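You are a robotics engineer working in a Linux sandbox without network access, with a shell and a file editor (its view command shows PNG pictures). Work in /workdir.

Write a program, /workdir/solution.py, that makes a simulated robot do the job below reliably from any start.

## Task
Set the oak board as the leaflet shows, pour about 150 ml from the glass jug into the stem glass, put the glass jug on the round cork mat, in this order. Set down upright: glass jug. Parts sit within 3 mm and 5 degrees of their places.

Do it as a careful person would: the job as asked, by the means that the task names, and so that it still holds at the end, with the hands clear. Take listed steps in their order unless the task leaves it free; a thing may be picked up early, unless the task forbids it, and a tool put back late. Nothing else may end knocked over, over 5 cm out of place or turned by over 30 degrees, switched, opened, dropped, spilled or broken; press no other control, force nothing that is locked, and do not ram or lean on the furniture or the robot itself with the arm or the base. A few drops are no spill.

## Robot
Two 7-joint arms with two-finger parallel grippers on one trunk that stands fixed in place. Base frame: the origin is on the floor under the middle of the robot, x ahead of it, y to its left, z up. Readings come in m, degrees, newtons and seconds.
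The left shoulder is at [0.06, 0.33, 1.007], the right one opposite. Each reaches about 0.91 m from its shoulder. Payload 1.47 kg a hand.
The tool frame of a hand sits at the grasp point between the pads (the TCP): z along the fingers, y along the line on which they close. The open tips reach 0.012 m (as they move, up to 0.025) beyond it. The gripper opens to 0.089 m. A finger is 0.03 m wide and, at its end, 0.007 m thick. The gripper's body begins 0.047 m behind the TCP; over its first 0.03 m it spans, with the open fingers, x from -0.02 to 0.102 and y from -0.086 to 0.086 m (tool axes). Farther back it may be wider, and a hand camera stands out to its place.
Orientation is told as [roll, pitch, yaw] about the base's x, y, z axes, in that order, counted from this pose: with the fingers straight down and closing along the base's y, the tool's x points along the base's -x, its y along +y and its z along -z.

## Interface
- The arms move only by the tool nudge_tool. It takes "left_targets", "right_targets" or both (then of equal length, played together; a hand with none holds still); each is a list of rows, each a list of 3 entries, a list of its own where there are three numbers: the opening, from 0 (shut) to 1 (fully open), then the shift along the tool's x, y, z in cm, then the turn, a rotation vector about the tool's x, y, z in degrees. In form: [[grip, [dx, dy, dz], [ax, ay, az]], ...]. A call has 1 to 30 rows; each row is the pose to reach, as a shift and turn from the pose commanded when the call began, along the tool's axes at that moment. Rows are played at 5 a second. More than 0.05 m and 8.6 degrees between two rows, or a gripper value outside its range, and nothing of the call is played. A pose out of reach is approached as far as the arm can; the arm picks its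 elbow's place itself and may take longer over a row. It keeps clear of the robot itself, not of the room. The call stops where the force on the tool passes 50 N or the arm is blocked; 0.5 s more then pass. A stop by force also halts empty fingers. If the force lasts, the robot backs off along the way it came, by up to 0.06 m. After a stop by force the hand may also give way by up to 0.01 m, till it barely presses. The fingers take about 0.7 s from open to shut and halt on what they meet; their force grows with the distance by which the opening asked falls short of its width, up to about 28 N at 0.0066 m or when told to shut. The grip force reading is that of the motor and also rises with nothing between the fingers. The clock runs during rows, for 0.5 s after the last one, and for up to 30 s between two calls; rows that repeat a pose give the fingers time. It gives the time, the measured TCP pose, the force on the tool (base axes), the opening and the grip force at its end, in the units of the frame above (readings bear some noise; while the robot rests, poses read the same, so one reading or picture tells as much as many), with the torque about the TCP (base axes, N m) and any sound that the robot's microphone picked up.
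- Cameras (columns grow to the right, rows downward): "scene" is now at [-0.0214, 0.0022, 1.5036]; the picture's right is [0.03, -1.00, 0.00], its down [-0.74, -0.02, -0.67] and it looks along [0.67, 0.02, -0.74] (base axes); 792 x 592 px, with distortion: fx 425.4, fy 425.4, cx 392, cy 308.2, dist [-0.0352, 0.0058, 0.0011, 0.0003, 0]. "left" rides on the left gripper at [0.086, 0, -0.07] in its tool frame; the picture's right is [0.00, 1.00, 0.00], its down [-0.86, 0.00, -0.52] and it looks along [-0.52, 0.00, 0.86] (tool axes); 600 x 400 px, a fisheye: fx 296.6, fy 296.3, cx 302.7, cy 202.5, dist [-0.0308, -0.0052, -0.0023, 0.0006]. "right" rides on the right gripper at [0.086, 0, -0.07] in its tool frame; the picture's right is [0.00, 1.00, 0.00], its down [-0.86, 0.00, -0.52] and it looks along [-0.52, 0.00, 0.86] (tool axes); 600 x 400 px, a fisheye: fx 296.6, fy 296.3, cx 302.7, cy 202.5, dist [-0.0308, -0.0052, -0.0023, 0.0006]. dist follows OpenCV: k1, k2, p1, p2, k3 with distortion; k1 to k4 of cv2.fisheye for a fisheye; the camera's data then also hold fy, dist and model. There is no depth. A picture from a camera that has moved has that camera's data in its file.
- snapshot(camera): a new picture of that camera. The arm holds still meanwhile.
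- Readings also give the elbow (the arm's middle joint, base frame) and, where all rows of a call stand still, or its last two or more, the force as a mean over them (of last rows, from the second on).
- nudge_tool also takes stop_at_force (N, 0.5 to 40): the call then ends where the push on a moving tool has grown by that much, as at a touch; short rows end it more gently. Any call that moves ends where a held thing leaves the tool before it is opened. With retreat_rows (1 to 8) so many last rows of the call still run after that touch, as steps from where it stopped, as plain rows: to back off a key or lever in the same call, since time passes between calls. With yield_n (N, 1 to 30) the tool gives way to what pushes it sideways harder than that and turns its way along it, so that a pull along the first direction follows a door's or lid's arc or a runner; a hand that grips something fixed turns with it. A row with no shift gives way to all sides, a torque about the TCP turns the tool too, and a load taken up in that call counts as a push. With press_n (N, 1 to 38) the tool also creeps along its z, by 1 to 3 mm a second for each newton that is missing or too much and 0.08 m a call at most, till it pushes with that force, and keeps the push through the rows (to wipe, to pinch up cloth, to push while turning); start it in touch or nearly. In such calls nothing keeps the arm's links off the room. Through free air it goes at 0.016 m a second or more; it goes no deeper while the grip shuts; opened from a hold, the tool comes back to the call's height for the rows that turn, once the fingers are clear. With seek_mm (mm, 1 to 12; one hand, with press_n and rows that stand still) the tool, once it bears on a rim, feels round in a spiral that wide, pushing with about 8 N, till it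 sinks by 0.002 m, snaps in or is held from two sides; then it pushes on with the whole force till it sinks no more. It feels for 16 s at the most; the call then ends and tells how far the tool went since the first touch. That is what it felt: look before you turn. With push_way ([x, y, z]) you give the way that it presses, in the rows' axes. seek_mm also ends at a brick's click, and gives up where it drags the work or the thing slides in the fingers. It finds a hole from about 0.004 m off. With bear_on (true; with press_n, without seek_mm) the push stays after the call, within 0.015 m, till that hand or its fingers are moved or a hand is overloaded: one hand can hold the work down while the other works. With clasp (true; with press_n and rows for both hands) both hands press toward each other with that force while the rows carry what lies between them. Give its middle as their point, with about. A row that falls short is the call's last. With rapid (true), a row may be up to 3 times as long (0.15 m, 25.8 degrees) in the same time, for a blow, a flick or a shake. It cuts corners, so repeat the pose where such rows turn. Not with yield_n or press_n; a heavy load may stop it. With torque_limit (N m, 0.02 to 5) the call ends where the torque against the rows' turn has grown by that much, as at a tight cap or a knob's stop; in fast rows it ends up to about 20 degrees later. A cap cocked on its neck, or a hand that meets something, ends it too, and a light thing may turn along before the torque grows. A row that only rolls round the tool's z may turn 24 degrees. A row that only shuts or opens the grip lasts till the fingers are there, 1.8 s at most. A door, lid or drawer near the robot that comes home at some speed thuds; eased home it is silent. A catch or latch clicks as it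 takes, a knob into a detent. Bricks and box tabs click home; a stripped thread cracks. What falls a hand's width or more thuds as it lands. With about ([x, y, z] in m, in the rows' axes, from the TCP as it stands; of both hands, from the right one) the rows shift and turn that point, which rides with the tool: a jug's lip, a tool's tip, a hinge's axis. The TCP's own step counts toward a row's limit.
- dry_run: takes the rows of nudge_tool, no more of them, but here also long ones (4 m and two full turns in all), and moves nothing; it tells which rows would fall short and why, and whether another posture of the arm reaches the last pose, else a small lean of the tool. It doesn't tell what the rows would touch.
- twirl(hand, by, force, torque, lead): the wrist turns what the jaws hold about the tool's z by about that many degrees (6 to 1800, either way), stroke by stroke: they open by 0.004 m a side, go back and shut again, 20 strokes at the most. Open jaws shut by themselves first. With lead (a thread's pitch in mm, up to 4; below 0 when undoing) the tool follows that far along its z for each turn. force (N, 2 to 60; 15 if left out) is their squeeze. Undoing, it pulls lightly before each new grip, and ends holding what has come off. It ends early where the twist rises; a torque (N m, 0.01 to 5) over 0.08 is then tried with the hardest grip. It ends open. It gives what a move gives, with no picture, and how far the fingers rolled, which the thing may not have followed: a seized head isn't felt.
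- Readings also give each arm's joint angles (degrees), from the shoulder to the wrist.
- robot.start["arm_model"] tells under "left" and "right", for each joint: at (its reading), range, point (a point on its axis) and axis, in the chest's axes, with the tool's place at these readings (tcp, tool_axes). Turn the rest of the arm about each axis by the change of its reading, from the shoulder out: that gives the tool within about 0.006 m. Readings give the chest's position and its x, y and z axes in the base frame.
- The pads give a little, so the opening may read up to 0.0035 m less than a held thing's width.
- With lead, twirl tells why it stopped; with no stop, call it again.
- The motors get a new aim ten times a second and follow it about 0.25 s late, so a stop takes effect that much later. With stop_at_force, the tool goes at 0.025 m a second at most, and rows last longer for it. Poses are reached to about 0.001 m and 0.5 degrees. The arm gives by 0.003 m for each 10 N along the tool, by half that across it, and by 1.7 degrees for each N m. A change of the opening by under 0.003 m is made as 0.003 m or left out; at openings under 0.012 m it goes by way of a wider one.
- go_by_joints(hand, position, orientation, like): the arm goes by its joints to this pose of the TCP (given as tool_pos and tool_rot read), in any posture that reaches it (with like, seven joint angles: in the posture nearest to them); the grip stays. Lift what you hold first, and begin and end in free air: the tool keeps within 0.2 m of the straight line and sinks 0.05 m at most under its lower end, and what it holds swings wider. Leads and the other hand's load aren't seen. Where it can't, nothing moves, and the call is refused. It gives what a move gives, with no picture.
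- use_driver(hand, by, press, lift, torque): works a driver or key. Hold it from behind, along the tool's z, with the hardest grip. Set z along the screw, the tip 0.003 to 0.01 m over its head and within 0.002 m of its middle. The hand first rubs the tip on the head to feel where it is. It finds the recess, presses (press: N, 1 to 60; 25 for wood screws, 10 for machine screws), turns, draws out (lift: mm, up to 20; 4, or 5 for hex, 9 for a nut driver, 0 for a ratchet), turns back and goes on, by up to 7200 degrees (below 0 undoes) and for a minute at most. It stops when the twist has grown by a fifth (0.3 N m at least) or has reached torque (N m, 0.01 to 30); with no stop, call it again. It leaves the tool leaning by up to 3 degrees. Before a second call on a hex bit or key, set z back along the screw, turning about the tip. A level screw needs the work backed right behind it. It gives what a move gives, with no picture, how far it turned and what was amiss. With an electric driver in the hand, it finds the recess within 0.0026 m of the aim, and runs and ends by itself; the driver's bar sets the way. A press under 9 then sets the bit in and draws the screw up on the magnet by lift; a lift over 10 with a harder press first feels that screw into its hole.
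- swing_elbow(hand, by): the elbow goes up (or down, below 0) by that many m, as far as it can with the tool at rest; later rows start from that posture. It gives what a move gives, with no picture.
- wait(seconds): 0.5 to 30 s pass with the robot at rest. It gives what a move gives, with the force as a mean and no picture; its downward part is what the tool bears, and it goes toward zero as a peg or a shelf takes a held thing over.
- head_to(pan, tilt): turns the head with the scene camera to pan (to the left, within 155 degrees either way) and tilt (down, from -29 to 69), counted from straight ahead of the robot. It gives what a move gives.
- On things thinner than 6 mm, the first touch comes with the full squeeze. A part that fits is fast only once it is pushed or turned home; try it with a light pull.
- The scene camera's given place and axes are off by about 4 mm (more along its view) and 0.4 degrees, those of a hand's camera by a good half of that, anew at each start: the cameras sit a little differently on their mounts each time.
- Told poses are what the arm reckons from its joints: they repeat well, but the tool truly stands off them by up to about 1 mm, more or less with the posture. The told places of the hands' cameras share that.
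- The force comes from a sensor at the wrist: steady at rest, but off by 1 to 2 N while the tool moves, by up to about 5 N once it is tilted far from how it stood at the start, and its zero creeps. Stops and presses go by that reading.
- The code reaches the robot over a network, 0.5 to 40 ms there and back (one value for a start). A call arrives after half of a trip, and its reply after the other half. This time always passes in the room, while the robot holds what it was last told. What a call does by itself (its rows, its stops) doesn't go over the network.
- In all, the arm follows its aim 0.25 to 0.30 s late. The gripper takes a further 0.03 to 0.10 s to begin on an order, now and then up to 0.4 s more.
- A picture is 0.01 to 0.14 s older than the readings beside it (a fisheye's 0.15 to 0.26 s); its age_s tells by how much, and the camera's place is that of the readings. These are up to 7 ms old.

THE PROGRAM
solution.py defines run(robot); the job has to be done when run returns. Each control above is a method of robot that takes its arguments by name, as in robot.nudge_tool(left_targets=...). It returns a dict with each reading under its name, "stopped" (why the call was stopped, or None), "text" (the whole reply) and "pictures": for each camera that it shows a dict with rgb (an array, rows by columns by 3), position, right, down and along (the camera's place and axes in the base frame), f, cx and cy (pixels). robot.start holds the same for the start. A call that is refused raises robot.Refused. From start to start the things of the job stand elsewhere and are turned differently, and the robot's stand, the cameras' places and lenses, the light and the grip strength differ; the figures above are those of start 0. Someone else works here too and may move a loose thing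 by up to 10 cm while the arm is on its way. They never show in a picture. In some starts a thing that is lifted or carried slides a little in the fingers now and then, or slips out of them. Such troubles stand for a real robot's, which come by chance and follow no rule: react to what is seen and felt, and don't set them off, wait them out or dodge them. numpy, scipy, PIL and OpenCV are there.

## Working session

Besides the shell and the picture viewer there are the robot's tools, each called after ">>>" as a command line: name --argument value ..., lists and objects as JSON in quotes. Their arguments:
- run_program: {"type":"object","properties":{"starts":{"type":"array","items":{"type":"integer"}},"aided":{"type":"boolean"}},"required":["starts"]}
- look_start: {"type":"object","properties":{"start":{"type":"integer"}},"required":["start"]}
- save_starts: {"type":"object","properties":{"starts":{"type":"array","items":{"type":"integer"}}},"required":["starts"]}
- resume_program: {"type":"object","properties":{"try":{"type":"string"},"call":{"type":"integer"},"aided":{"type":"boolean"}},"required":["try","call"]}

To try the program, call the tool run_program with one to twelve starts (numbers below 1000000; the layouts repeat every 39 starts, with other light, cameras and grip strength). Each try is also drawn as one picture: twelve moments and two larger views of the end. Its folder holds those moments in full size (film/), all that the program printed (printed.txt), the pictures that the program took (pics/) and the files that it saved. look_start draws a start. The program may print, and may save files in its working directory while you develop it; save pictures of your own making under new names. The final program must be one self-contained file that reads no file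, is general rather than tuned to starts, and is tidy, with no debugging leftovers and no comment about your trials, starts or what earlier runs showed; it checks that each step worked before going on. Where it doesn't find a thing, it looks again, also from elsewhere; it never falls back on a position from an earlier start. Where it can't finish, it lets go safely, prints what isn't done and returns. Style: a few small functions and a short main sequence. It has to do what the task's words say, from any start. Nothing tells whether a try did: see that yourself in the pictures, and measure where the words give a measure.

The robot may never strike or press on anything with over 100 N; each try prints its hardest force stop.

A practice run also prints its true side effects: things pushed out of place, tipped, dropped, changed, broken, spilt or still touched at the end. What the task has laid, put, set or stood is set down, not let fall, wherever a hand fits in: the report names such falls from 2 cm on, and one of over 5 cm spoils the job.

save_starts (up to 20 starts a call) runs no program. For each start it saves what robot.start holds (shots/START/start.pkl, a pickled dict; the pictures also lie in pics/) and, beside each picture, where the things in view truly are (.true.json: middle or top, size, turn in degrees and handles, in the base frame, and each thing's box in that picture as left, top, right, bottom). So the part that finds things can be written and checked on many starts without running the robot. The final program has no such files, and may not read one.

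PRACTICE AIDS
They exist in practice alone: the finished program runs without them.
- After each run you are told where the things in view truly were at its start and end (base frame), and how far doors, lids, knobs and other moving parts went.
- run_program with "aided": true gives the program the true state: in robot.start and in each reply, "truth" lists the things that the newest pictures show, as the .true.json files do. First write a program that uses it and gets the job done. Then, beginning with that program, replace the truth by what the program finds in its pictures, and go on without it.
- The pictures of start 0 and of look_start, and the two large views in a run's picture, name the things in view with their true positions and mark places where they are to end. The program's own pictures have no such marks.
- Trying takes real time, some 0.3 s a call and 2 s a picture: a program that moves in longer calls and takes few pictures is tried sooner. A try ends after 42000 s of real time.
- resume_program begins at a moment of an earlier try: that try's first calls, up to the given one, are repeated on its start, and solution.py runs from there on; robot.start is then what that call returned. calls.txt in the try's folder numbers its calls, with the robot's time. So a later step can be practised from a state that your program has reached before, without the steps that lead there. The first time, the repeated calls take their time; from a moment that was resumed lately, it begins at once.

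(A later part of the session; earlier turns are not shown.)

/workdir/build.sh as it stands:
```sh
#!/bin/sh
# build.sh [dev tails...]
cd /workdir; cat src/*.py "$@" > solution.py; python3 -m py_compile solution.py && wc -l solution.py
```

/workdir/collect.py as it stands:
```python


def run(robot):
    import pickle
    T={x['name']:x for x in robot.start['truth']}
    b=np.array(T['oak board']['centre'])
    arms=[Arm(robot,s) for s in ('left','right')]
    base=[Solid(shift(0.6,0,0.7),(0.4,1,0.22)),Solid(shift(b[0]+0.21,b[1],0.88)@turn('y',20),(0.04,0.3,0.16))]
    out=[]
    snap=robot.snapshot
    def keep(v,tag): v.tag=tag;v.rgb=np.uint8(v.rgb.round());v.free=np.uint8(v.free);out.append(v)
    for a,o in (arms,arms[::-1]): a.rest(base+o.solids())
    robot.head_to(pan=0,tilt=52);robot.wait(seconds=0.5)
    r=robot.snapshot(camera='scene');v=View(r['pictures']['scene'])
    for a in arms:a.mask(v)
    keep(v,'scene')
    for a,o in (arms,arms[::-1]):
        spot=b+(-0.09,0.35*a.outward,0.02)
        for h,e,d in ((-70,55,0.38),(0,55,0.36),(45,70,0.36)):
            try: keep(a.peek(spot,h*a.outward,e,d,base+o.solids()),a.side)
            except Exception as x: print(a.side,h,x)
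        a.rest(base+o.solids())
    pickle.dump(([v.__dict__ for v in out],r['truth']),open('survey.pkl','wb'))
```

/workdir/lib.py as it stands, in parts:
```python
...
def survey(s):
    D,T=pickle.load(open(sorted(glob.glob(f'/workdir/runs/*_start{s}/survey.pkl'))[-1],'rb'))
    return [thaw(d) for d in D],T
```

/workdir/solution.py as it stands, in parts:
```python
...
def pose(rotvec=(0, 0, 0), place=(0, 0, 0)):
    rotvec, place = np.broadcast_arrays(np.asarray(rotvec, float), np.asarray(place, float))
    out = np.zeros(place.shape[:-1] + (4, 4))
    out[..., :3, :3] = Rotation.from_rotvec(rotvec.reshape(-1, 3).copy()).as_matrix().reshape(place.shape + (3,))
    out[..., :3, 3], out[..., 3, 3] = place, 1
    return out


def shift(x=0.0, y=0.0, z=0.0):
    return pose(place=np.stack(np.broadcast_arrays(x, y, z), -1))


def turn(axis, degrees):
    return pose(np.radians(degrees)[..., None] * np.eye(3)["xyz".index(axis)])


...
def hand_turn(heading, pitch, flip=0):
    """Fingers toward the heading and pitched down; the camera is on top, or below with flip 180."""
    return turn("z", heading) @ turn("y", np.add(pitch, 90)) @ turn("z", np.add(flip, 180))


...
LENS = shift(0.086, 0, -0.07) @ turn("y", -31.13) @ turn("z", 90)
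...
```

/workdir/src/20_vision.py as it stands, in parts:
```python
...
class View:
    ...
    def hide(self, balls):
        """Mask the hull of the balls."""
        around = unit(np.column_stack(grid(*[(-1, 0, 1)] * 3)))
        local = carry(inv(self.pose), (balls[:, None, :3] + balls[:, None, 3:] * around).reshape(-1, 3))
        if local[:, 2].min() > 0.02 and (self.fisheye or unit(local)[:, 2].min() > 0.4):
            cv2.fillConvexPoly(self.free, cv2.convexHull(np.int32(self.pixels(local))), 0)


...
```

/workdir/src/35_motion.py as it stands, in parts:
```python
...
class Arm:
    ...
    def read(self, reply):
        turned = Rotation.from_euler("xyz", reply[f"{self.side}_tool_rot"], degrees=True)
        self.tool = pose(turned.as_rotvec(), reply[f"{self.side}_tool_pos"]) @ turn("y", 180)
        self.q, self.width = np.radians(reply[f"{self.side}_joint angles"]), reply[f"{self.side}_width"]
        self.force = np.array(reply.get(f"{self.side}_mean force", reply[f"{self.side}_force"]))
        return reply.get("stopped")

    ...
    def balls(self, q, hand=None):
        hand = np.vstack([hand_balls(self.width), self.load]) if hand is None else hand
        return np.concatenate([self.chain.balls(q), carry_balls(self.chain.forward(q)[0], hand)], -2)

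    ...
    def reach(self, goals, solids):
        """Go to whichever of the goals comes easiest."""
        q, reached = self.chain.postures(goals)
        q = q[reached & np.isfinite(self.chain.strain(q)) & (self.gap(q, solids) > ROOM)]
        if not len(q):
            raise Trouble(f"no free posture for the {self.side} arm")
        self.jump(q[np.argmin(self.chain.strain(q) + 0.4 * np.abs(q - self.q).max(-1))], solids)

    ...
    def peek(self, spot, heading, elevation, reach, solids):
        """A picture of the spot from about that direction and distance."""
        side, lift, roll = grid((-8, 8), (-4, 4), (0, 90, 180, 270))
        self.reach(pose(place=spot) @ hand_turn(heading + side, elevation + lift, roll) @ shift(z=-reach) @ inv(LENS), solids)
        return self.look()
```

View /workdir/v/a.png

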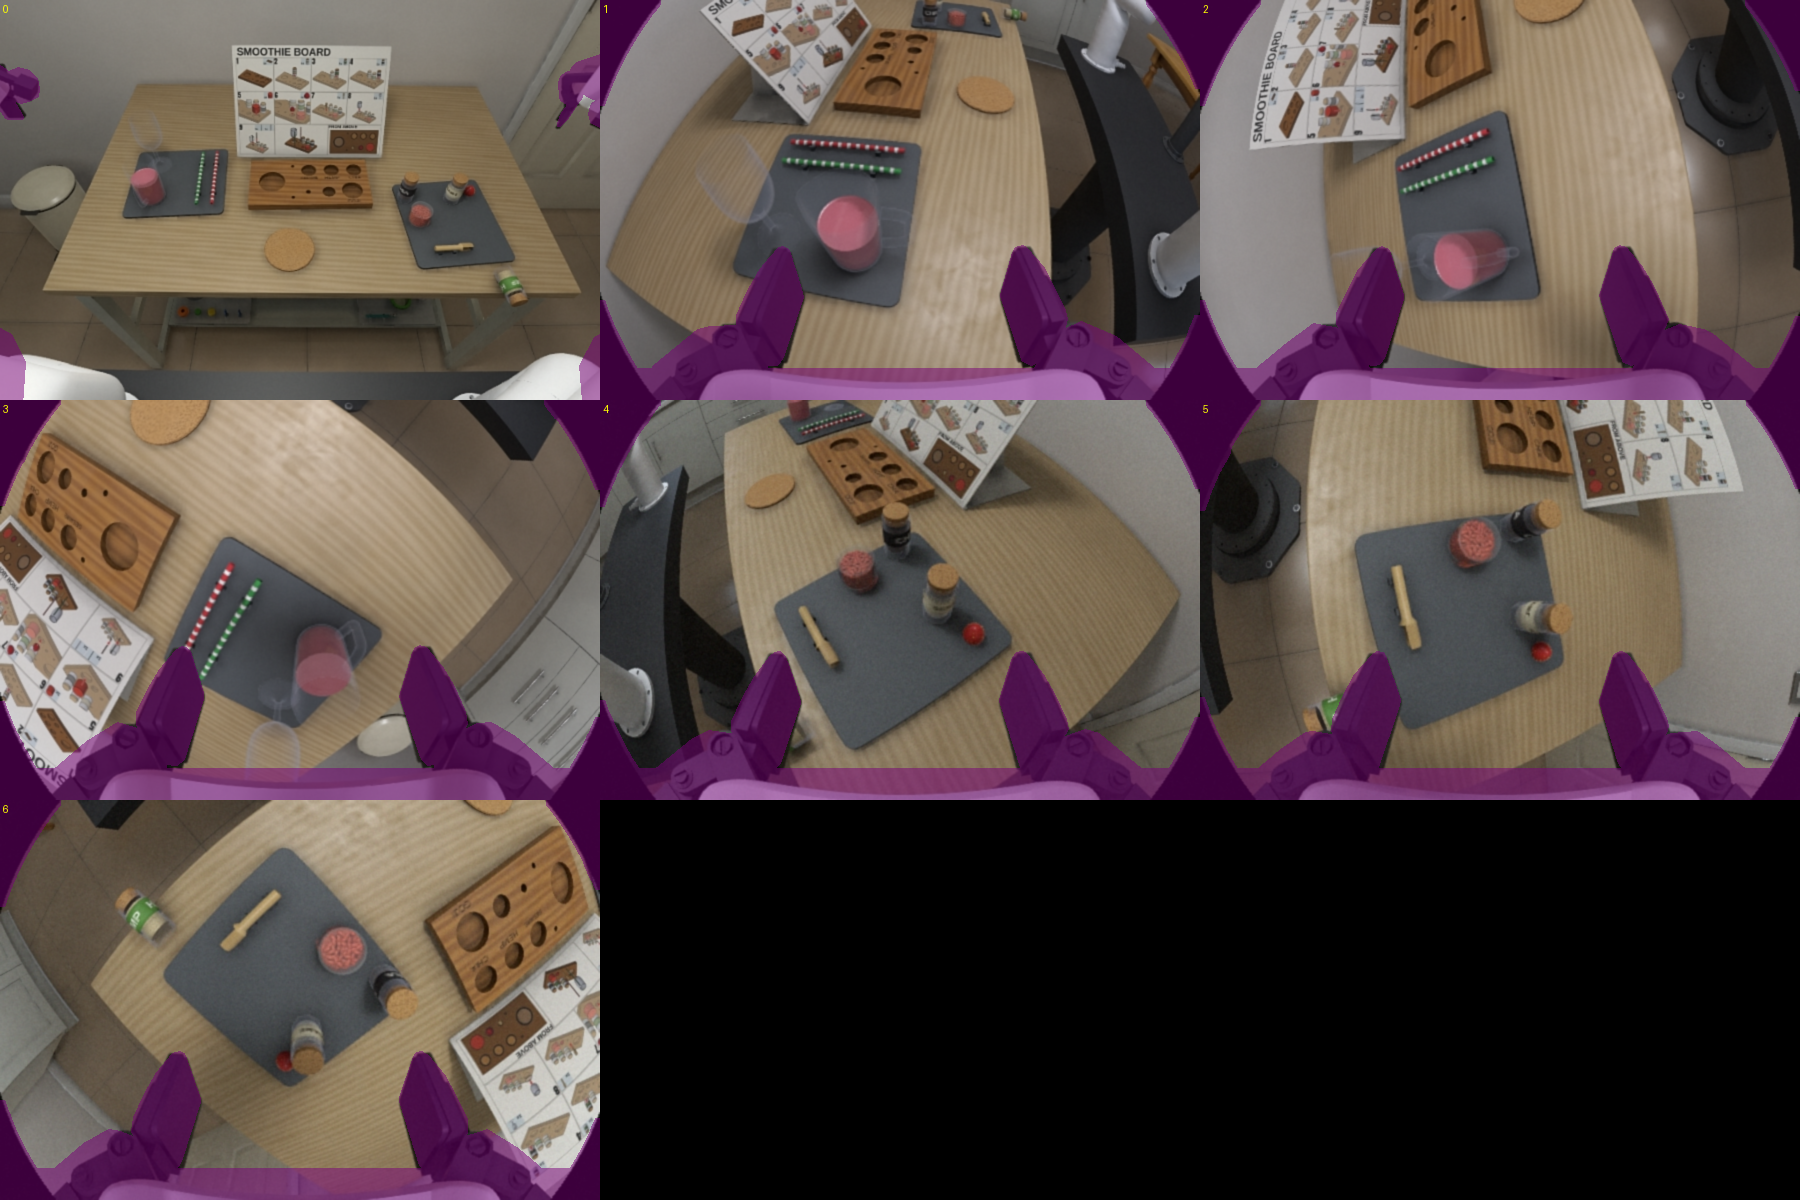

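```bash
cd /workdir && python3 - <<'E'
p='src/35_motion.py';s=open(p).read()
s=s.replace('''        self.reach(pose(place=spot) @ hand_turn(heading + side, elevation + lift, roll) @ shift(z=-reach) @ inv(LENS), solids)
''','''        cameras = pose(place=spot) @ hand_turn(heading + side, elevation + lift, roll) @ shift(z=-reach) @ turn("x", -8)
        self.reach(cameras @ inv(LENS), solids)
''')
open(p,'w').write(s)
p='src/20_vision.py';s=open(p).read()
s=s.replace("balls[:, None, 3:] * around","(balls[:, None, 3:] + 0.001) * around")
open(p,'w').write(s)
E
./build.sh collect.py
```

```text
521 solution.py
```

>>> run_program --starts '[2,3,7,8,11,16,17,21,22,31,32,36]' --aided true

```text
start 2: the program ran to its end; ended at 34 s after 29 calls; force stops 0; side effects: none; picture: runs/008_start2/film.png
truly, at the start (base frame, m): oak board middle [0.731, 0.051, 0.752], turned -88.0 degrees; stem glass middle [0.646, 0.323, 0.833], turned -158.0 degrees; jar of sesame seeds middle [0.634, -0.211, 0.79], turned -2.0 degrees; jar of hemp seeds middle [0.595, -0.068, 0.76], turned 178.0 degrees; jar of chia seeds middle [0.7, -0.25, 0.79], turned -90.0 degrees; covered dish of goji berries middle [0.54, -0.383, 0.767], turned -72.0 degrees; garnish strawberry middle [0.662, -0.151, 0.761], turned -148.0 degrees; wooden seed scoop middle [0.53, -0.221, 0.762], turned 89.0 degrees; red paper straw middle [0.642, 0.495, 0.759], turned -68.0 degrees; green paper straw middle [0.657, 0.458, 0.759], turned -68.0 degrees; glass jug middle [0.771, 0.373, 0.808], turned -68.0 degrees; round cork mat top [0.554, 0.029, 0.748], turned -110.0 degrees
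truly, at the end (base frame, m): oak board middle [0.731, 0.051, 0.752], turned -88.0 degrees; stem glass middle [0.646, 0.323, 0.833], turned -158.0 degrees; jar of sesame seeds middle [0.634, -0.211, 0.79], turned -2.0 degrees; jar of hemp seeds middle [0.595, -0.068, 0.76], turned 178.0 degrees; jar of chia seeds middle [0.7, -0.25, 0.79], turned -90.0 degrees; covered dish of goji berries middle [0.54, -0.383, 0.767], turned -72.0 degrees; garnish strawberry middle [0.662, -0.151, 0.761], turned -148.0 degrees; wooden seed scoop middle [0.53, -0.221, 0.762], turned 89.0 degrees; red paper straw middle [0.642, 0.495, 0.759], turned -68.0 degrees; green paper straw middle [0.657, 0.458, 0.759], turned -68.0 degrees; glass jug middle [0.771, 0.373, 0.808], turned -68.0 degrees; round cork mat top [0.554, 0.029, 0.748], turned -110.0 degrees; dark grey board middle [0.68, 0.401, 0.749], turned -158.0 degrees

start 3: the program ran to its end; ended at 30 s after 29 calls; force stops 0; side effects: none; picture: runs/008_start3/film.png
truly, at the start (base frame, m): oak board middle [0.61, 0.017, 0.752], turned -86.0 degrees; stem glass middle [0.487, 0.282, 0.833], turned -169.0 degrees; jar of sesame seeds middle [0.415, -0.408, 0.79], turned 178.0 degrees; jar of hemp seeds middle [0.581, -0.207, 0.79], turned 61.0 degrees; jar of chia seeds middle [0.473, -0.49, 0.76], turned -4.0 degrees; covered dish of goji berries middle [0.604, -0.304, 0.77], turned 23.0 degrees; garnish strawberry middle [0.485, -0.288, 0.761], turned -129.0 degrees; wooden seed scoop middle [0.422, -0.27, 0.762], turned 81.0 degrees; red paper straw middle [0.515, 0.452, 0.759], turned -79.0 degrees; green paper straw middle [0.523, 0.412, 0.759], turned -79.0 degrees; glass jug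 middle [0.619, 0.308, 0.808], turned -79.0 degrees; round cork mat top [0.431, 0.0, 0.748], turned -97.0 degrees
truly, at the end (base frame, m): oak board middle [0.61, 0.017, 0.752], turned -86.0 degrees; stem glass middle [0.487, 0.282, 0.833], turned -169.0 degrees; jar of sesame seeds middle [0.415, -0.408, 0.79], turned 178.0 degrees; jar of hemp seeds middle [0.581, -0.207, 0.79], turned 61.0 degrees; jar of chia seeds middle [0.473, -0.49, 0.76], turned -4.0 degrees; covered dish of goji berries middle [0.604, -0.304, 0.77], turned 23.0 degrees; garnish strawberry middle [0.485, -0.288, 0.761], turned -129.0 degrees; wooden seed scoop middle [0.422, -0.27, 0.762], turned 81.0 degrees; red paper straw middle [0.515, 0.452, 0.759], turned -79.0 degrees; green paper straw middle [0.523, 0.412, 0.759], turned -79.0 degrees; glass jug middle [0.619, 0.308, 0.808], turned -79.0 degrees; round cork mat top [0.431, 0.0, 0.748], turned -97.0 degrees; dark grey board middle [0.535, 0.353, 0.749], turned -169.0 degrees; dark grey board middle [0.508, -0.31, 0.749], turned -97.0 degrees

start 7: the program ran to its end; ended at 33 s after 29 calls; force stops 0; side effects: none; picture: runs/008_start7/film.png
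truly, at the start (base frame, m): oak board middle [0.774, -0.039, 0.752], turned -90.0 degrees; stem glass middle [0.624, 0.328, 0.833], turned 150.0 degrees; jar of sesame seeds middle [0.586, -0.159, 0.76], turned -3.0 degrees; jar of hemp seeds middle [0.755, -0.312, 0.79], turned -141.0 degrees; jar of chia seeds middle [0.696, -0.465, 0.79], turned -88.0 degrees; covered dish of goji berries middle [0.577, -0.461, 0.77], turned 170.0 degrees; garnish strawberry middle [0.697, -0.384, 0.761], turned -52.0 degrees; wooden seed scoop middle [0.58, -0.322, 0.762], turned 89.0 degrees; red paper straw middle [0.755, 0.438, 0.759], turned -120.0 degrees; green paper straw middle [0.736, 0.403, 0.759], turned -120.0 degrees; glass jug middle [0.74, 0.261, 0.808], turned -120.0 degrees; round cork mat top [0.6, -0.052, 0.748], turned -87.0 degrees
truly, at the end (base frame, m): oak board middle [0.774, -0.039, 0.752], turned -90.0 degrees; stem glass middle [0.624, 0.328, 0.833], turned 150.0 degrees; jar of sesame seeds middle [0.586, -0.159, 0.76], turned -3.0 degrees; jar of hemp seeds middle [0.755, -0.312, 0.79], turned -141.0 degrees; jar of chia seeds middle [0.696, -0.465, 0.79], turned -88.0 degrees; covered dish of goji berries middle [0.577, -0.461, 0.77], turned 170.0 degrees; garnish strawberry middle [0.697, -0.384, 0.761], turned -52.0 degrees; wooden seed scoop middle [0.58, -0.322, 0.762], turned 89.0 degrees; red paper straw middle [0.755, 0.438, 0.759], turned -120.0 degrees; green paper straw middle [0.736, 0.403, 0.759], turned -120.0 degrees; glass jug middle [0.74, 0.261, 0.808], turned -120.0 degrees; round cork mat top [0.6, -0.052, 0.748], turned -87.0 degrees; dark grey board middle [0.67, -0.35, 0.749], turned -90.0 degrees

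start 8: the program ran to its end; ended at 30 s after 29 calls; force stops 0; side effects: none; picture: runs/008_start8/film.png
truly, at the start (base frame, m): oak board middle [0.698, 0.015, 0.752], turned -92.0 degrees; stem glass middle [0.632, 0.297, 0.833], turned -128.0 degrees; jar of sesame seeds middle [0.819, -0.462, 0.76], turned -87.0 degrees; jar of hemp seeds middle [0.683, -0.29, 0.79], turned -166.0 degrees; jar of chia seeds middle [0.669, -0.427, 0.79], turned -151.0 degrees; covered dish of goji berries middle [0.547, -0.462, 0.77], turned 10.0 degrees; garnish strawberry middle [0.577, -0.217, 0.757], turned -5.0 degrees; wooden seed scoop middle [0.53, -0.321, 0.762], turned 89.0 degrees; red paper straw middle [0.543, 0.444, 0.759], turned -38.0 degrees; green paper straw middle [0.575, 0.419, 0.759], turned -38.0 degrees; glass jug middle [0.716, 0.402, 0.808], turned -38.0 degrees; round cork mat top [0.522, -0.103, 0.748], turned -82.0 degrees
truly, at the end (base frame, m): oak board middle [0.698, 0.015, 0.752], turned -92.0 degrees; stem glass middle [0.632, 0.297, 0.833], turned -128.0 degrees; jar of sesame seeds middle [0.819, -0.462, 0.76], turned -87.0 degrees; jar of hemp seeds middle [0.683, -0.29, 0.79], turned -166.0 degrees; jar of chia seeds middle [0.669, -0.427, 0.79], turned -151.0 degrees; covered dish of goji berries middle [0.547, -0.462, 0.77], turned 10.0 degrees; garnish strawberry middle [0.577, -0.217, 0.757], turned -5.0 degrees; wooden seed scoop middle [0.53, -0.321, 0.762], turned 89.0 degrees; red paper straw middle [0.543, 0.444, 0.759], turned -38.0 degrees; green paper straw middle [0.575, 0.419, 0.759], turned -38.0 degrees; glass jug middle [0.716, 0.402, 0.808], turned -38.0 degrees; round cork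 mat top [0.522, -0.103, 0.748], turned -82.0 degrees; dark grey board middle [0.623, 0.381, 0.749], turned -128.0 degrees; dark grey board middle [0.62, -0.35, 0.749], turned -90.0 degrees

start 11: the program ran to its end; ended at 34 s after 29 calls; force stops 0; side effects: none; picture: runs/008_start11/film.png
truly, at the start (base frame, m): oak board middle [0.735, 0.12, 0.752], turned -89.0 degrees; stem glass middle [0.595, 0.48, 0.833], turned 154.0 degrees; jar of sesame seeds middle [0.815, -0.274, 0.76], turned -87.0 degrees; jar of hemp seeds middle [0.609, -0.396, 0.76], turned -174.0 degrees; jar of chia seeds middle [0.699, -0.2, 0.79], turned -86.0 degrees; covered dish of goji berries middle [0.597, -0.202, 0.77], turned 89.0 degrees; garnish strawberry middle [0.704, -0.118, 0.761], turned -142.0 degrees; wooden seed scoop middle [0.528, -0.182, 0.762], turned 92.0 degrees; red paper straw middle [0.72, 0.598, 0.759], turned -116.0 degrees; green paper straw middle [0.703, 0.562, 0.759], turned -116.0 degrees; glass jug middle [0.716, 0.421, 0.808], turned -116.0 degrees; round cork mat top [0.529, 0.133, 0.748], turned -68.0 degrees
truly, at the end (base frame, m): oak board middle [0.735, 0.12, 0.752], turned -89.0 degrees; stem glass middle [0.595, 0.48, 0.833], turned 154.0 degrees; jar of sesame seeds middle [0.815, -0.274, 0.76], turned -87.0 degrees; jar of hemp seeds middle [0.609, -0.396, 0.76], turned -174.0 degrees; jar of chia seeds middle [0.699, -0.2, 0.79], turned -86.0 degrees; covered dish of goji berries middle [0.597, -0.202, 0.77], turned 89.0 degrees; garnish strawberry middle [0.704, -0.118, 0.761], turned -142.0 degrees; wooden seed scoop middle [0.528, -0.182, 0.762], turned 92.0 degrees; red paper straw middle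 [0.72, 0.598, 0.759], turned -116.0 degrees; green paper straw middle [0.703, 0.562, 0.759], turned -116.0 degrees; glass jug middle [0.716, 0.421, 0.808], turned -116.0 degrees; round cork mat top [0.529, 0.133, 0.748], turned -68.0 degrees; dark grey board middle [0.676, 0.508, 0.749], turned 154.0 degrees

start 16: the program ran to its end; ended at 30 s after 29 calls; force stops 0; side effects: none; picture: runs/008_start16/film.png
truly, at the start (base frame, m): oak board middle [0.67, -0.082, 0.752], turned -94.0 degrees; stem glass middle [0.679, 0.304, 0.833], turned -19.0 degrees; jar of sesame seeds middle [0.69, -0.494, 0.79], turned 33.0 degrees; jar of hemp seeds middle [0.532, -0.213, 0.76], turned -7.0 degrees; jar of chia seeds middle [0.604, -0.36, 0.79], turned -38.0 degrees; covered dish of goji berries middle [0.561, -0.454, 0.77], turned 123.0 degrees; garnish strawberry middle [0.519, -0.541, 0.757], turned -7.0 degrees; wooden seed scoop middle [0.501, -0.373, 0.762], turned 85.0 degrees; red paper straw middle [0.569, 0.172, 0.759], turned 71.0 degrees; green paper straw middle [0.582, 0.21, 0.759], turned 71.0 degrees; glass jug middle [0.553, 0.348, 0.808], turned 71.0 degrees; round cork mat top [0.46, -0.037, 0.748], turned -86.0 degrees
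truly, at the end (base frame, m): oak board middle [0.67, -0.082, 0.752], turned -94.0 degrees; stem glass middle [0.679, 0.304, 0.833], turned -19.0 degrees; jar of sesame seeds middle [0.69, -0.494, 0.79], turned 33.0 degrees; jar of hemp seeds middle [0.532, -0.213, 0.76], turned -7.0 degrees; jar of chia seeds middle [0.604, -0.36, 0.79], turned -38.0 degrees; covered dish of goji berries middle [0.561, -0.454, 0.77], turned 123.0 degrees; garnish strawberry middle [0.519, -0.541, 0.757], turned -7.0 degrees; wooden seed scoop middle [0.501, -0.373, 0.762], turned 85.0 degrees; red paper straw middle [0.569, 0.172, 0.759], turned 71.0 degrees; green paper straw middle [0.582, 0.21, 0.759], turned 71.0 degrees; glass jug middle [0.553, 0.348, 0.808], turned 71.0 degrees; round cork mat top [0.46, -0.037, 0.748], turned -86.0 degrees; dark grey board middle [0.589, -0.407, 0.749], turned -93.0 degrees

start 17: the program ran to its end; ended at 31 s after 29 calls; force stops 0; side effects: none; picture: runs/008_start17/film.png
truly, at the start (base frame, m): oak board middle [0.645, -0.005, 0.752], turned -86.0 degrees; stem glass middle [0.682, 0.297, 0.833], turned -118.0 degrees; jar of sesame seeds middle [0.697, -0.526, 0.76], turned 10.0 degrees; jar of hemp seeds middle [0.491, -0.277, 0.79], turned 4.0 degrees; jar of chia seeds middle [0.459, -0.46, 0.79], turned 113.0 degrees; covered dish of goji berries middle [0.512, -0.345, 0.77], turned -120.0 degrees; garnish strawberry middle [0.409, -0.262, 0.761], turned -50.0 degrees; wooden seed scoop middle [0.416, -0.342, 0.762], turned 95.0 degrees; red paper straw middle [0.568, 0.426, 0.759], turned -28.0 degrees; green paper straw middle [0.604, 0.407, 0.759], turned -28.0 degrees; glass jug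 middle [0.746, 0.416, 0.808], turned -28.0 degrees; round cork mat top [0.447, -0.019, 0.748], turned -102.0 degrees
truly, at the end (base frame, m): oak board middle [0.645, -0.005, 0.752], turned -86.0 degrees; stem glass middle [0.682, 0.297, 0.833], turned -118.0 degrees; jar of sesame seeds middle [0.697, -0.526, 0.76], turned 10.0 degrees; jar of hemp seeds middle [0.491, -0.277, 0.79], turned 4.0 degrees; jar of chia seeds middle [0.459, -0.46, 0.79], turned 113.0 degrees; covered dish of goji berries middle [0.512, -0.345, 0.77], turned -120.0 degrees; garnish strawberry middle [0.409, -0.262, 0.761], turned -50.0 degrees; wooden seed scoop middle [0.416, -0.342, 0.762], turned 95.0 degrees; red paper straw middle [0.568, 0.426, 0.759], turned -28.0 degrees; green paper straw middle [0.604, 0.407, 0.759], turned -28.0 degrees; glass jug middle [0.746, 0.416, 0.808], turned -28.0 degrees; round cork mat top [0.447, -0.019, 0.748], turned -102.0 degrees; dark grey board middle [0.508, -0.36, 0.749], turned -84.0 degrees; dark grey board middle [0.658, 0.378, 0.749], turned -118.0 degrees

start 21: the program ran to its end; ended at 31 s after 29 calls; force stops 0; side effects: none; picture: runs/008_start21/film.png
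truly, at the start (base frame, m): oak board middle [0.778, 0.064, 0.752], turned -91.0 degrees; stem glass middle [0.591, 0.468, 0.833], turned 112.0 degrees; jar of sesame seeds middle [0.692, -0.362, 0.79], turned -129.0 degrees; jar of hemp seeds middle [0.687, -0.186, 0.79], turned 55.0 degrees; jar of chia seeds middle [0.586, -0.32, 0.79], turned -20.0 degrees; covered dish of goji berries middle [0.597, -0.126, 0.767], turned 134.0 degrees; garnish strawberry middle [0.645, -0.28, 0.761], turned -67.0 degrees; wooden seed scoop middle [0.598, -0.232, 0.762], turned 95.0 degrees; red paper straw middle [0.762, 0.472, 0.759], turned -158.0 degrees; green paper straw middle [0.725, 0.457, 0.759], turned -158.0 degrees; glass jug middle [0.641, 0.343, 0.808], turned -158.0 degrees; round cork mat top [0.581, -0.008, 0.748], turned -96.0 degrees
truly, at the end (base frame, m): oak board middle [0.778, 0.064, 0.752], turned -91.0 degrees; stem glass middle [0.591, 0.468, 0.833], turned 112.0 degrees; jar of sesame seeds middle [0.692, -0.362, 0.79], turned -129.0 degrees; jar of hemp seeds middle [0.687, -0.186, 0.79], turned 55.0 degrees; jar of chia seeds middle [0.586, -0.32, 0.79], turned -20.0 degrees; covered dish of goji berries middle [0.597, -0.126, 0.767], turned 134.0 degrees; garnish strawberry middle [0.645, -0.28, 0.761], turned -67.0 degrees; wooden seed scoop middle [0.598, -0.232, 0.762], turned 95.0 degrees; red paper straw middle [0.762, 0.472, 0.759], turned -158.0 degrees; green paper straw middle [0.725, 0.457, 0.759], turned -158.0 degrees; glass jug middle [0.641, 0.343, 0.808], turned -158.0 degrees; round cork mat top [0.581, -0.008, 0.748], turned -96.0 degrees; dark grey board middle [0.669, 0.435, 0.749], turned 112.0 degrees

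start 22: the program ran to its end; ended at 32 s after 29 calls; force stops 0; side effects: none; picture: runs/008_start22/film.png
truly, at the start (base frame, m): oak board middle [0.644, 0.099, 0.752], turned -89.0 degrees; stem glass middle [0.694, 0.412, 0.833], turned -79.0 degrees; jar of sesame seeds middle [0.398, -0.066, 0.76], turned 177.0 degrees; jar of hemp seeds middle [0.614, -0.188, 0.79], turned -155.0 degrees; jar of chia seeds middle [0.507, -0.307, 0.79], turned -13.0 degrees; covered dish of goji berries middle [0.586, -0.384, 0.767], turned -9.0 degrees; garnish strawberry middle [0.453, -0.319, 0.761], turned -94.0 degrees; wooden seed scoop middle [0.43, -0.221, 0.762], turned 89.0 degrees; red paper straw middle [0.525, 0.439, 0.759], turned 11.0 degrees; green paper straw middle [0.564, 0.447, 0.759], turned 11.0 degrees; glass jug middle [0.668, 0.544, 0.808], turned 11.0 degrees; round cork mat top [0.445, 0.12, 0.748], turned -111.0 degrees
truly, at the end (base frame, m): oak board middle [0.644, 0.099, 0.752], turned -89.0 degrees; stem glass middle [0.694, 0.412, 0.833], turned -79.0 degrees; jar of sesame seeds middle [0.398, -0.066, 0.76], turned 177.0 degrees; jar of hemp seeds middle [0.614, -0.188, 0.79], turned -155.0 degrees; jar of chia seeds middle [0.507, -0.307, 0.79], turned -13.0 degrees; covered dish of goji berries middle [0.586, -0.384, 0.767], turned -9.0 degrees; garnish strawberry middle [0.453, -0.319, 0.761], turned -94.0 degrees; wooden seed scoop middle [0.43, -0.221, 0.762], turned 89.0 degrees; red paper straw middle [0.525, 0.439, 0.759], turned 11.0 degrees; green paper straw middle [0.564, 0.447, 0.759], turned 11.0 degrees; glass jug middle [0.668, 0.544, 0.808], turned 11.0 degrees; round cork mat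 top [0.445, 0.12, 0.748], turned -111.0 degrees; dark grey board middle [0.624, 0.459, 0.749], turned -79.0 degrees; dark grey board middle [0.52, -0.25, 0.749], turned -90.0 degrees

start 31: the program ran to its end; ended at 33 s after 29 calls; force stops 0; side effects: none; picture: runs/008_start31/film.png
truly, at the start (base frame, m): oak board middle [0.657, 0.111, 0.752], turned -85.0 degrees; stem glass middle [0.526, 0.53, 0.833], turned 82.0 degrees; jar of sesame seeds middle [0.544, -0.434, 0.76], turned -1.0 degrees; jar of hemp seeds middle [0.63, -0.197, 0.79], turned 31.0 degrees; jar of chia seeds middle [0.56, -0.194, 0.79], turned -29.0 degrees; covered dish of goji berries middle [0.474, -0.119, 0.768], turned -155.0 degrees; garnish strawberry middle [0.584, -0.095, 0.751], turned -180.0 degrees; wooden seed scoop middle [0.48, -0.222, 0.762], turned 89.0 degrees; red paper straw middle [0.677, 0.448, 0.759], turned 172.0 degrees; green paper straw middle [0.637, 0.453, 0.759], turned 172.0 degrees; glass jug middle [0.507, 0.397, 0.808], turned 172.0 degrees; round cork mat top [0.472, 0.106, 0.748], turned -86.0 degrees
truly, at the end (base frame, m): oak board middle [0.657, 0.111, 0.752], turned -85.0 degrees; stem glass middle [0.526, 0.53, 0.833], turned 82.0 degrees; jar of sesame seeds middle [0.544, -0.434, 0.76], turned -1.0 degrees; jar of hemp seeds middle [0.63, -0.197, 0.79], turned 31.0 degrees; jar of chia seeds middle [0.56, -0.194, 0.79], turned -29.0 degrees; covered dish of goji berries middle [0.474, -0.119, 0.768], turned -155.0 degrees; garnish strawberry middle [0.584, -0.095, 0.751], turned -180.0 degrees; wooden seed scoop middle [0.48, -0.222, 0.762], turned 89.0 degrees; red paper straw middle [0.677,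 0.448, 0.759], turned 172.0 degrees; green paper straw middle [0.637, 0.453, 0.759], turned 172.0 degrees; glass jug middle [0.507, 0.397, 0.808], turned 172.0 degrees; round cork mat top [0.472, 0.106, 0.748], turned -86.0 degrees; dark grey board middle [0.577, 0.462, 0.749], turned 82.0 degrees

start 32: the program ran to its end; ended at 30 s after 29 calls; force stops 0; side effects: none; picture: runs/008_start32/film.png
truly, at the start (base frame, m): oak board middle [0.631, -0.079, 0.752], turned 91.0 degrees; stem glass middle [0.581, 0.314, 0.833], turned -4.0 degrees; jar of sesame seeds middle [0.619, -0.46, 0.79], turned 19.0 degrees; jar of hemp seeds middle [0.575, -0.306, 0.79], turned -105.0 degrees; jar of chia seeds middle [0.398, -0.484, 0.79], turned 102.0 degrees; covered dish of goji berries middle [0.527, -0.403, 0.77], turned -151.0 degrees; garnish strawberry middle [0.508, -0.521, 0.761], turned 14.0 degrees; wooden seed scoop middle [0.448, -0.374, 0.762], turned 81.0 degrees; red paper straw middle [0.509, 0.158, 0.759], turned 86.0 degrees; green paper straw middle [0.512, 0.198, 0.759], turned 86.0 degrees; glass jug middle [0.447, 0.324, 0.808], turned 86.0 degrees; round cork mat top [0.434, -0.095, 0.748], turned -102.0 degrees
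truly, at the end (base frame, m): oak board middle [0.631, -0.079, 0.752], turned 91.0 degrees; stem glass middle [0.581, 0.314, 0.833], turned -4.0 degrees; jar of sesame seeds middle [0.619, -0.46, 0.79], turned 19.0 degrees; jar of hemp seeds middle [0.575, -0.306, 0.79], turned -105.0 degrees; jar of chia seeds middle [0.398, -0.484, 0.79], turned 102.0 degrees; covered dish of goji berries middle [0.527, -0.403, 0.77], turned -151.0 degrees; garnish strawberry middle [0.508, -0.521, 0.761], turned 14.0 degrees; wooden seed scoop middle [0.448, -0.374, 0.762], turned 81.0 degrees; red paper straw middle [0.509, 0.158, 0.759], turned 86.0 degrees; green paper straw middle [0.512, 0.198, 0.759], turned 86.0 degrees; glass jug middle [0.447, 0.324, 0.808], turned 86.0 degrees; round cork mat top [0.434, -0.095, 0.748], turned -102.0 degrees; dark grey board middle [0.533, -0.415, 0.749], turned -98.0 degrees; dark grey board middle [0.516, 0.259, 0.749], turned -4.0 degrees

start 36: the program ran to its end; ended at 34 s after 29 calls; force stops 0; side effects: none; picture: runs/008_start36/film.png
truly, at the start (base frame, m): oak board middle [0.498, -0.013, 0.752], turned -90.0 degrees; stem glass middle [0.469, 0.39, 0.833], turned 128.0 degrees; jar of sesame seeds middle [0.556, -0.449, 0.79], turned -161.0 degrees; jar of hemp seeds middle [0.505, -0.314, 0.79], turned -177.0 degrees; jar of chia seeds middle [0.392, -0.325, 0.79], turned -130.0 degrees; covered dish of goji berries middle [0.347, -0.22, 0.768], turned 17.0 degrees; garnish strawberry middle [0.436, -0.46, 0.761], turned -124.0 degrees; wooden seed scoop middle [0.337, -0.321, 0.762], turned 92.0 degrees; red paper straw middle [0.632, 0.443, 0.759], turned -142.0 degrees; green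 paper straw middle [0.601, 0.418, 0.759], turned -142.0 degrees; glass jug middle [0.552, 0.285, 0.808], turned -142.0 degrees; round cork mat top [0.308, -0.061, 0.748], turned -90.0 degrees
truly, at the end (base frame, m): oak board middle [0.498, -0.013, 0.752], turned -90.0 degrees; stem glass middle [0.469, 0.39, 0.833], turned 128.0 degrees; jar of sesame seeds middle [0.556, -0.449, 0.79], turned -161.0 degrees; jar of hemp seeds middle [0.505, -0.314, 0.79], turned -177.0 degrees; jar of chia seeds middle [0.392, -0.325, 0.79], turned -130.0 degrees; covered dish of goji berries middle [0.347, -0.22, 0.768], turned 17.0 degrees; garnish strawberry middle [0.436, -0.46, 0.761], turned -124.0 degrees; wooden seed scoop middle [0.337, -0.321, 0.762], turned 92.0 degrees; red paper straw middle [0.632, 0.443, 0.759], turned -142.0 degrees; green paper straw middle [0.601, 0.418, 0.759], turned -142.0 degrees; glass jug middle [0.552, 0.285, 0.808], turned -142.0 degrees; round cork mat top [0.308, -0.061, 0.748], turned -90.0 degrees; dark grey board middle [0.428, -0.346, 0.749], turned -87.0 degrees; dark grey board middle [0.553, 0.38, 0.749], turned 128.0 degrees
```

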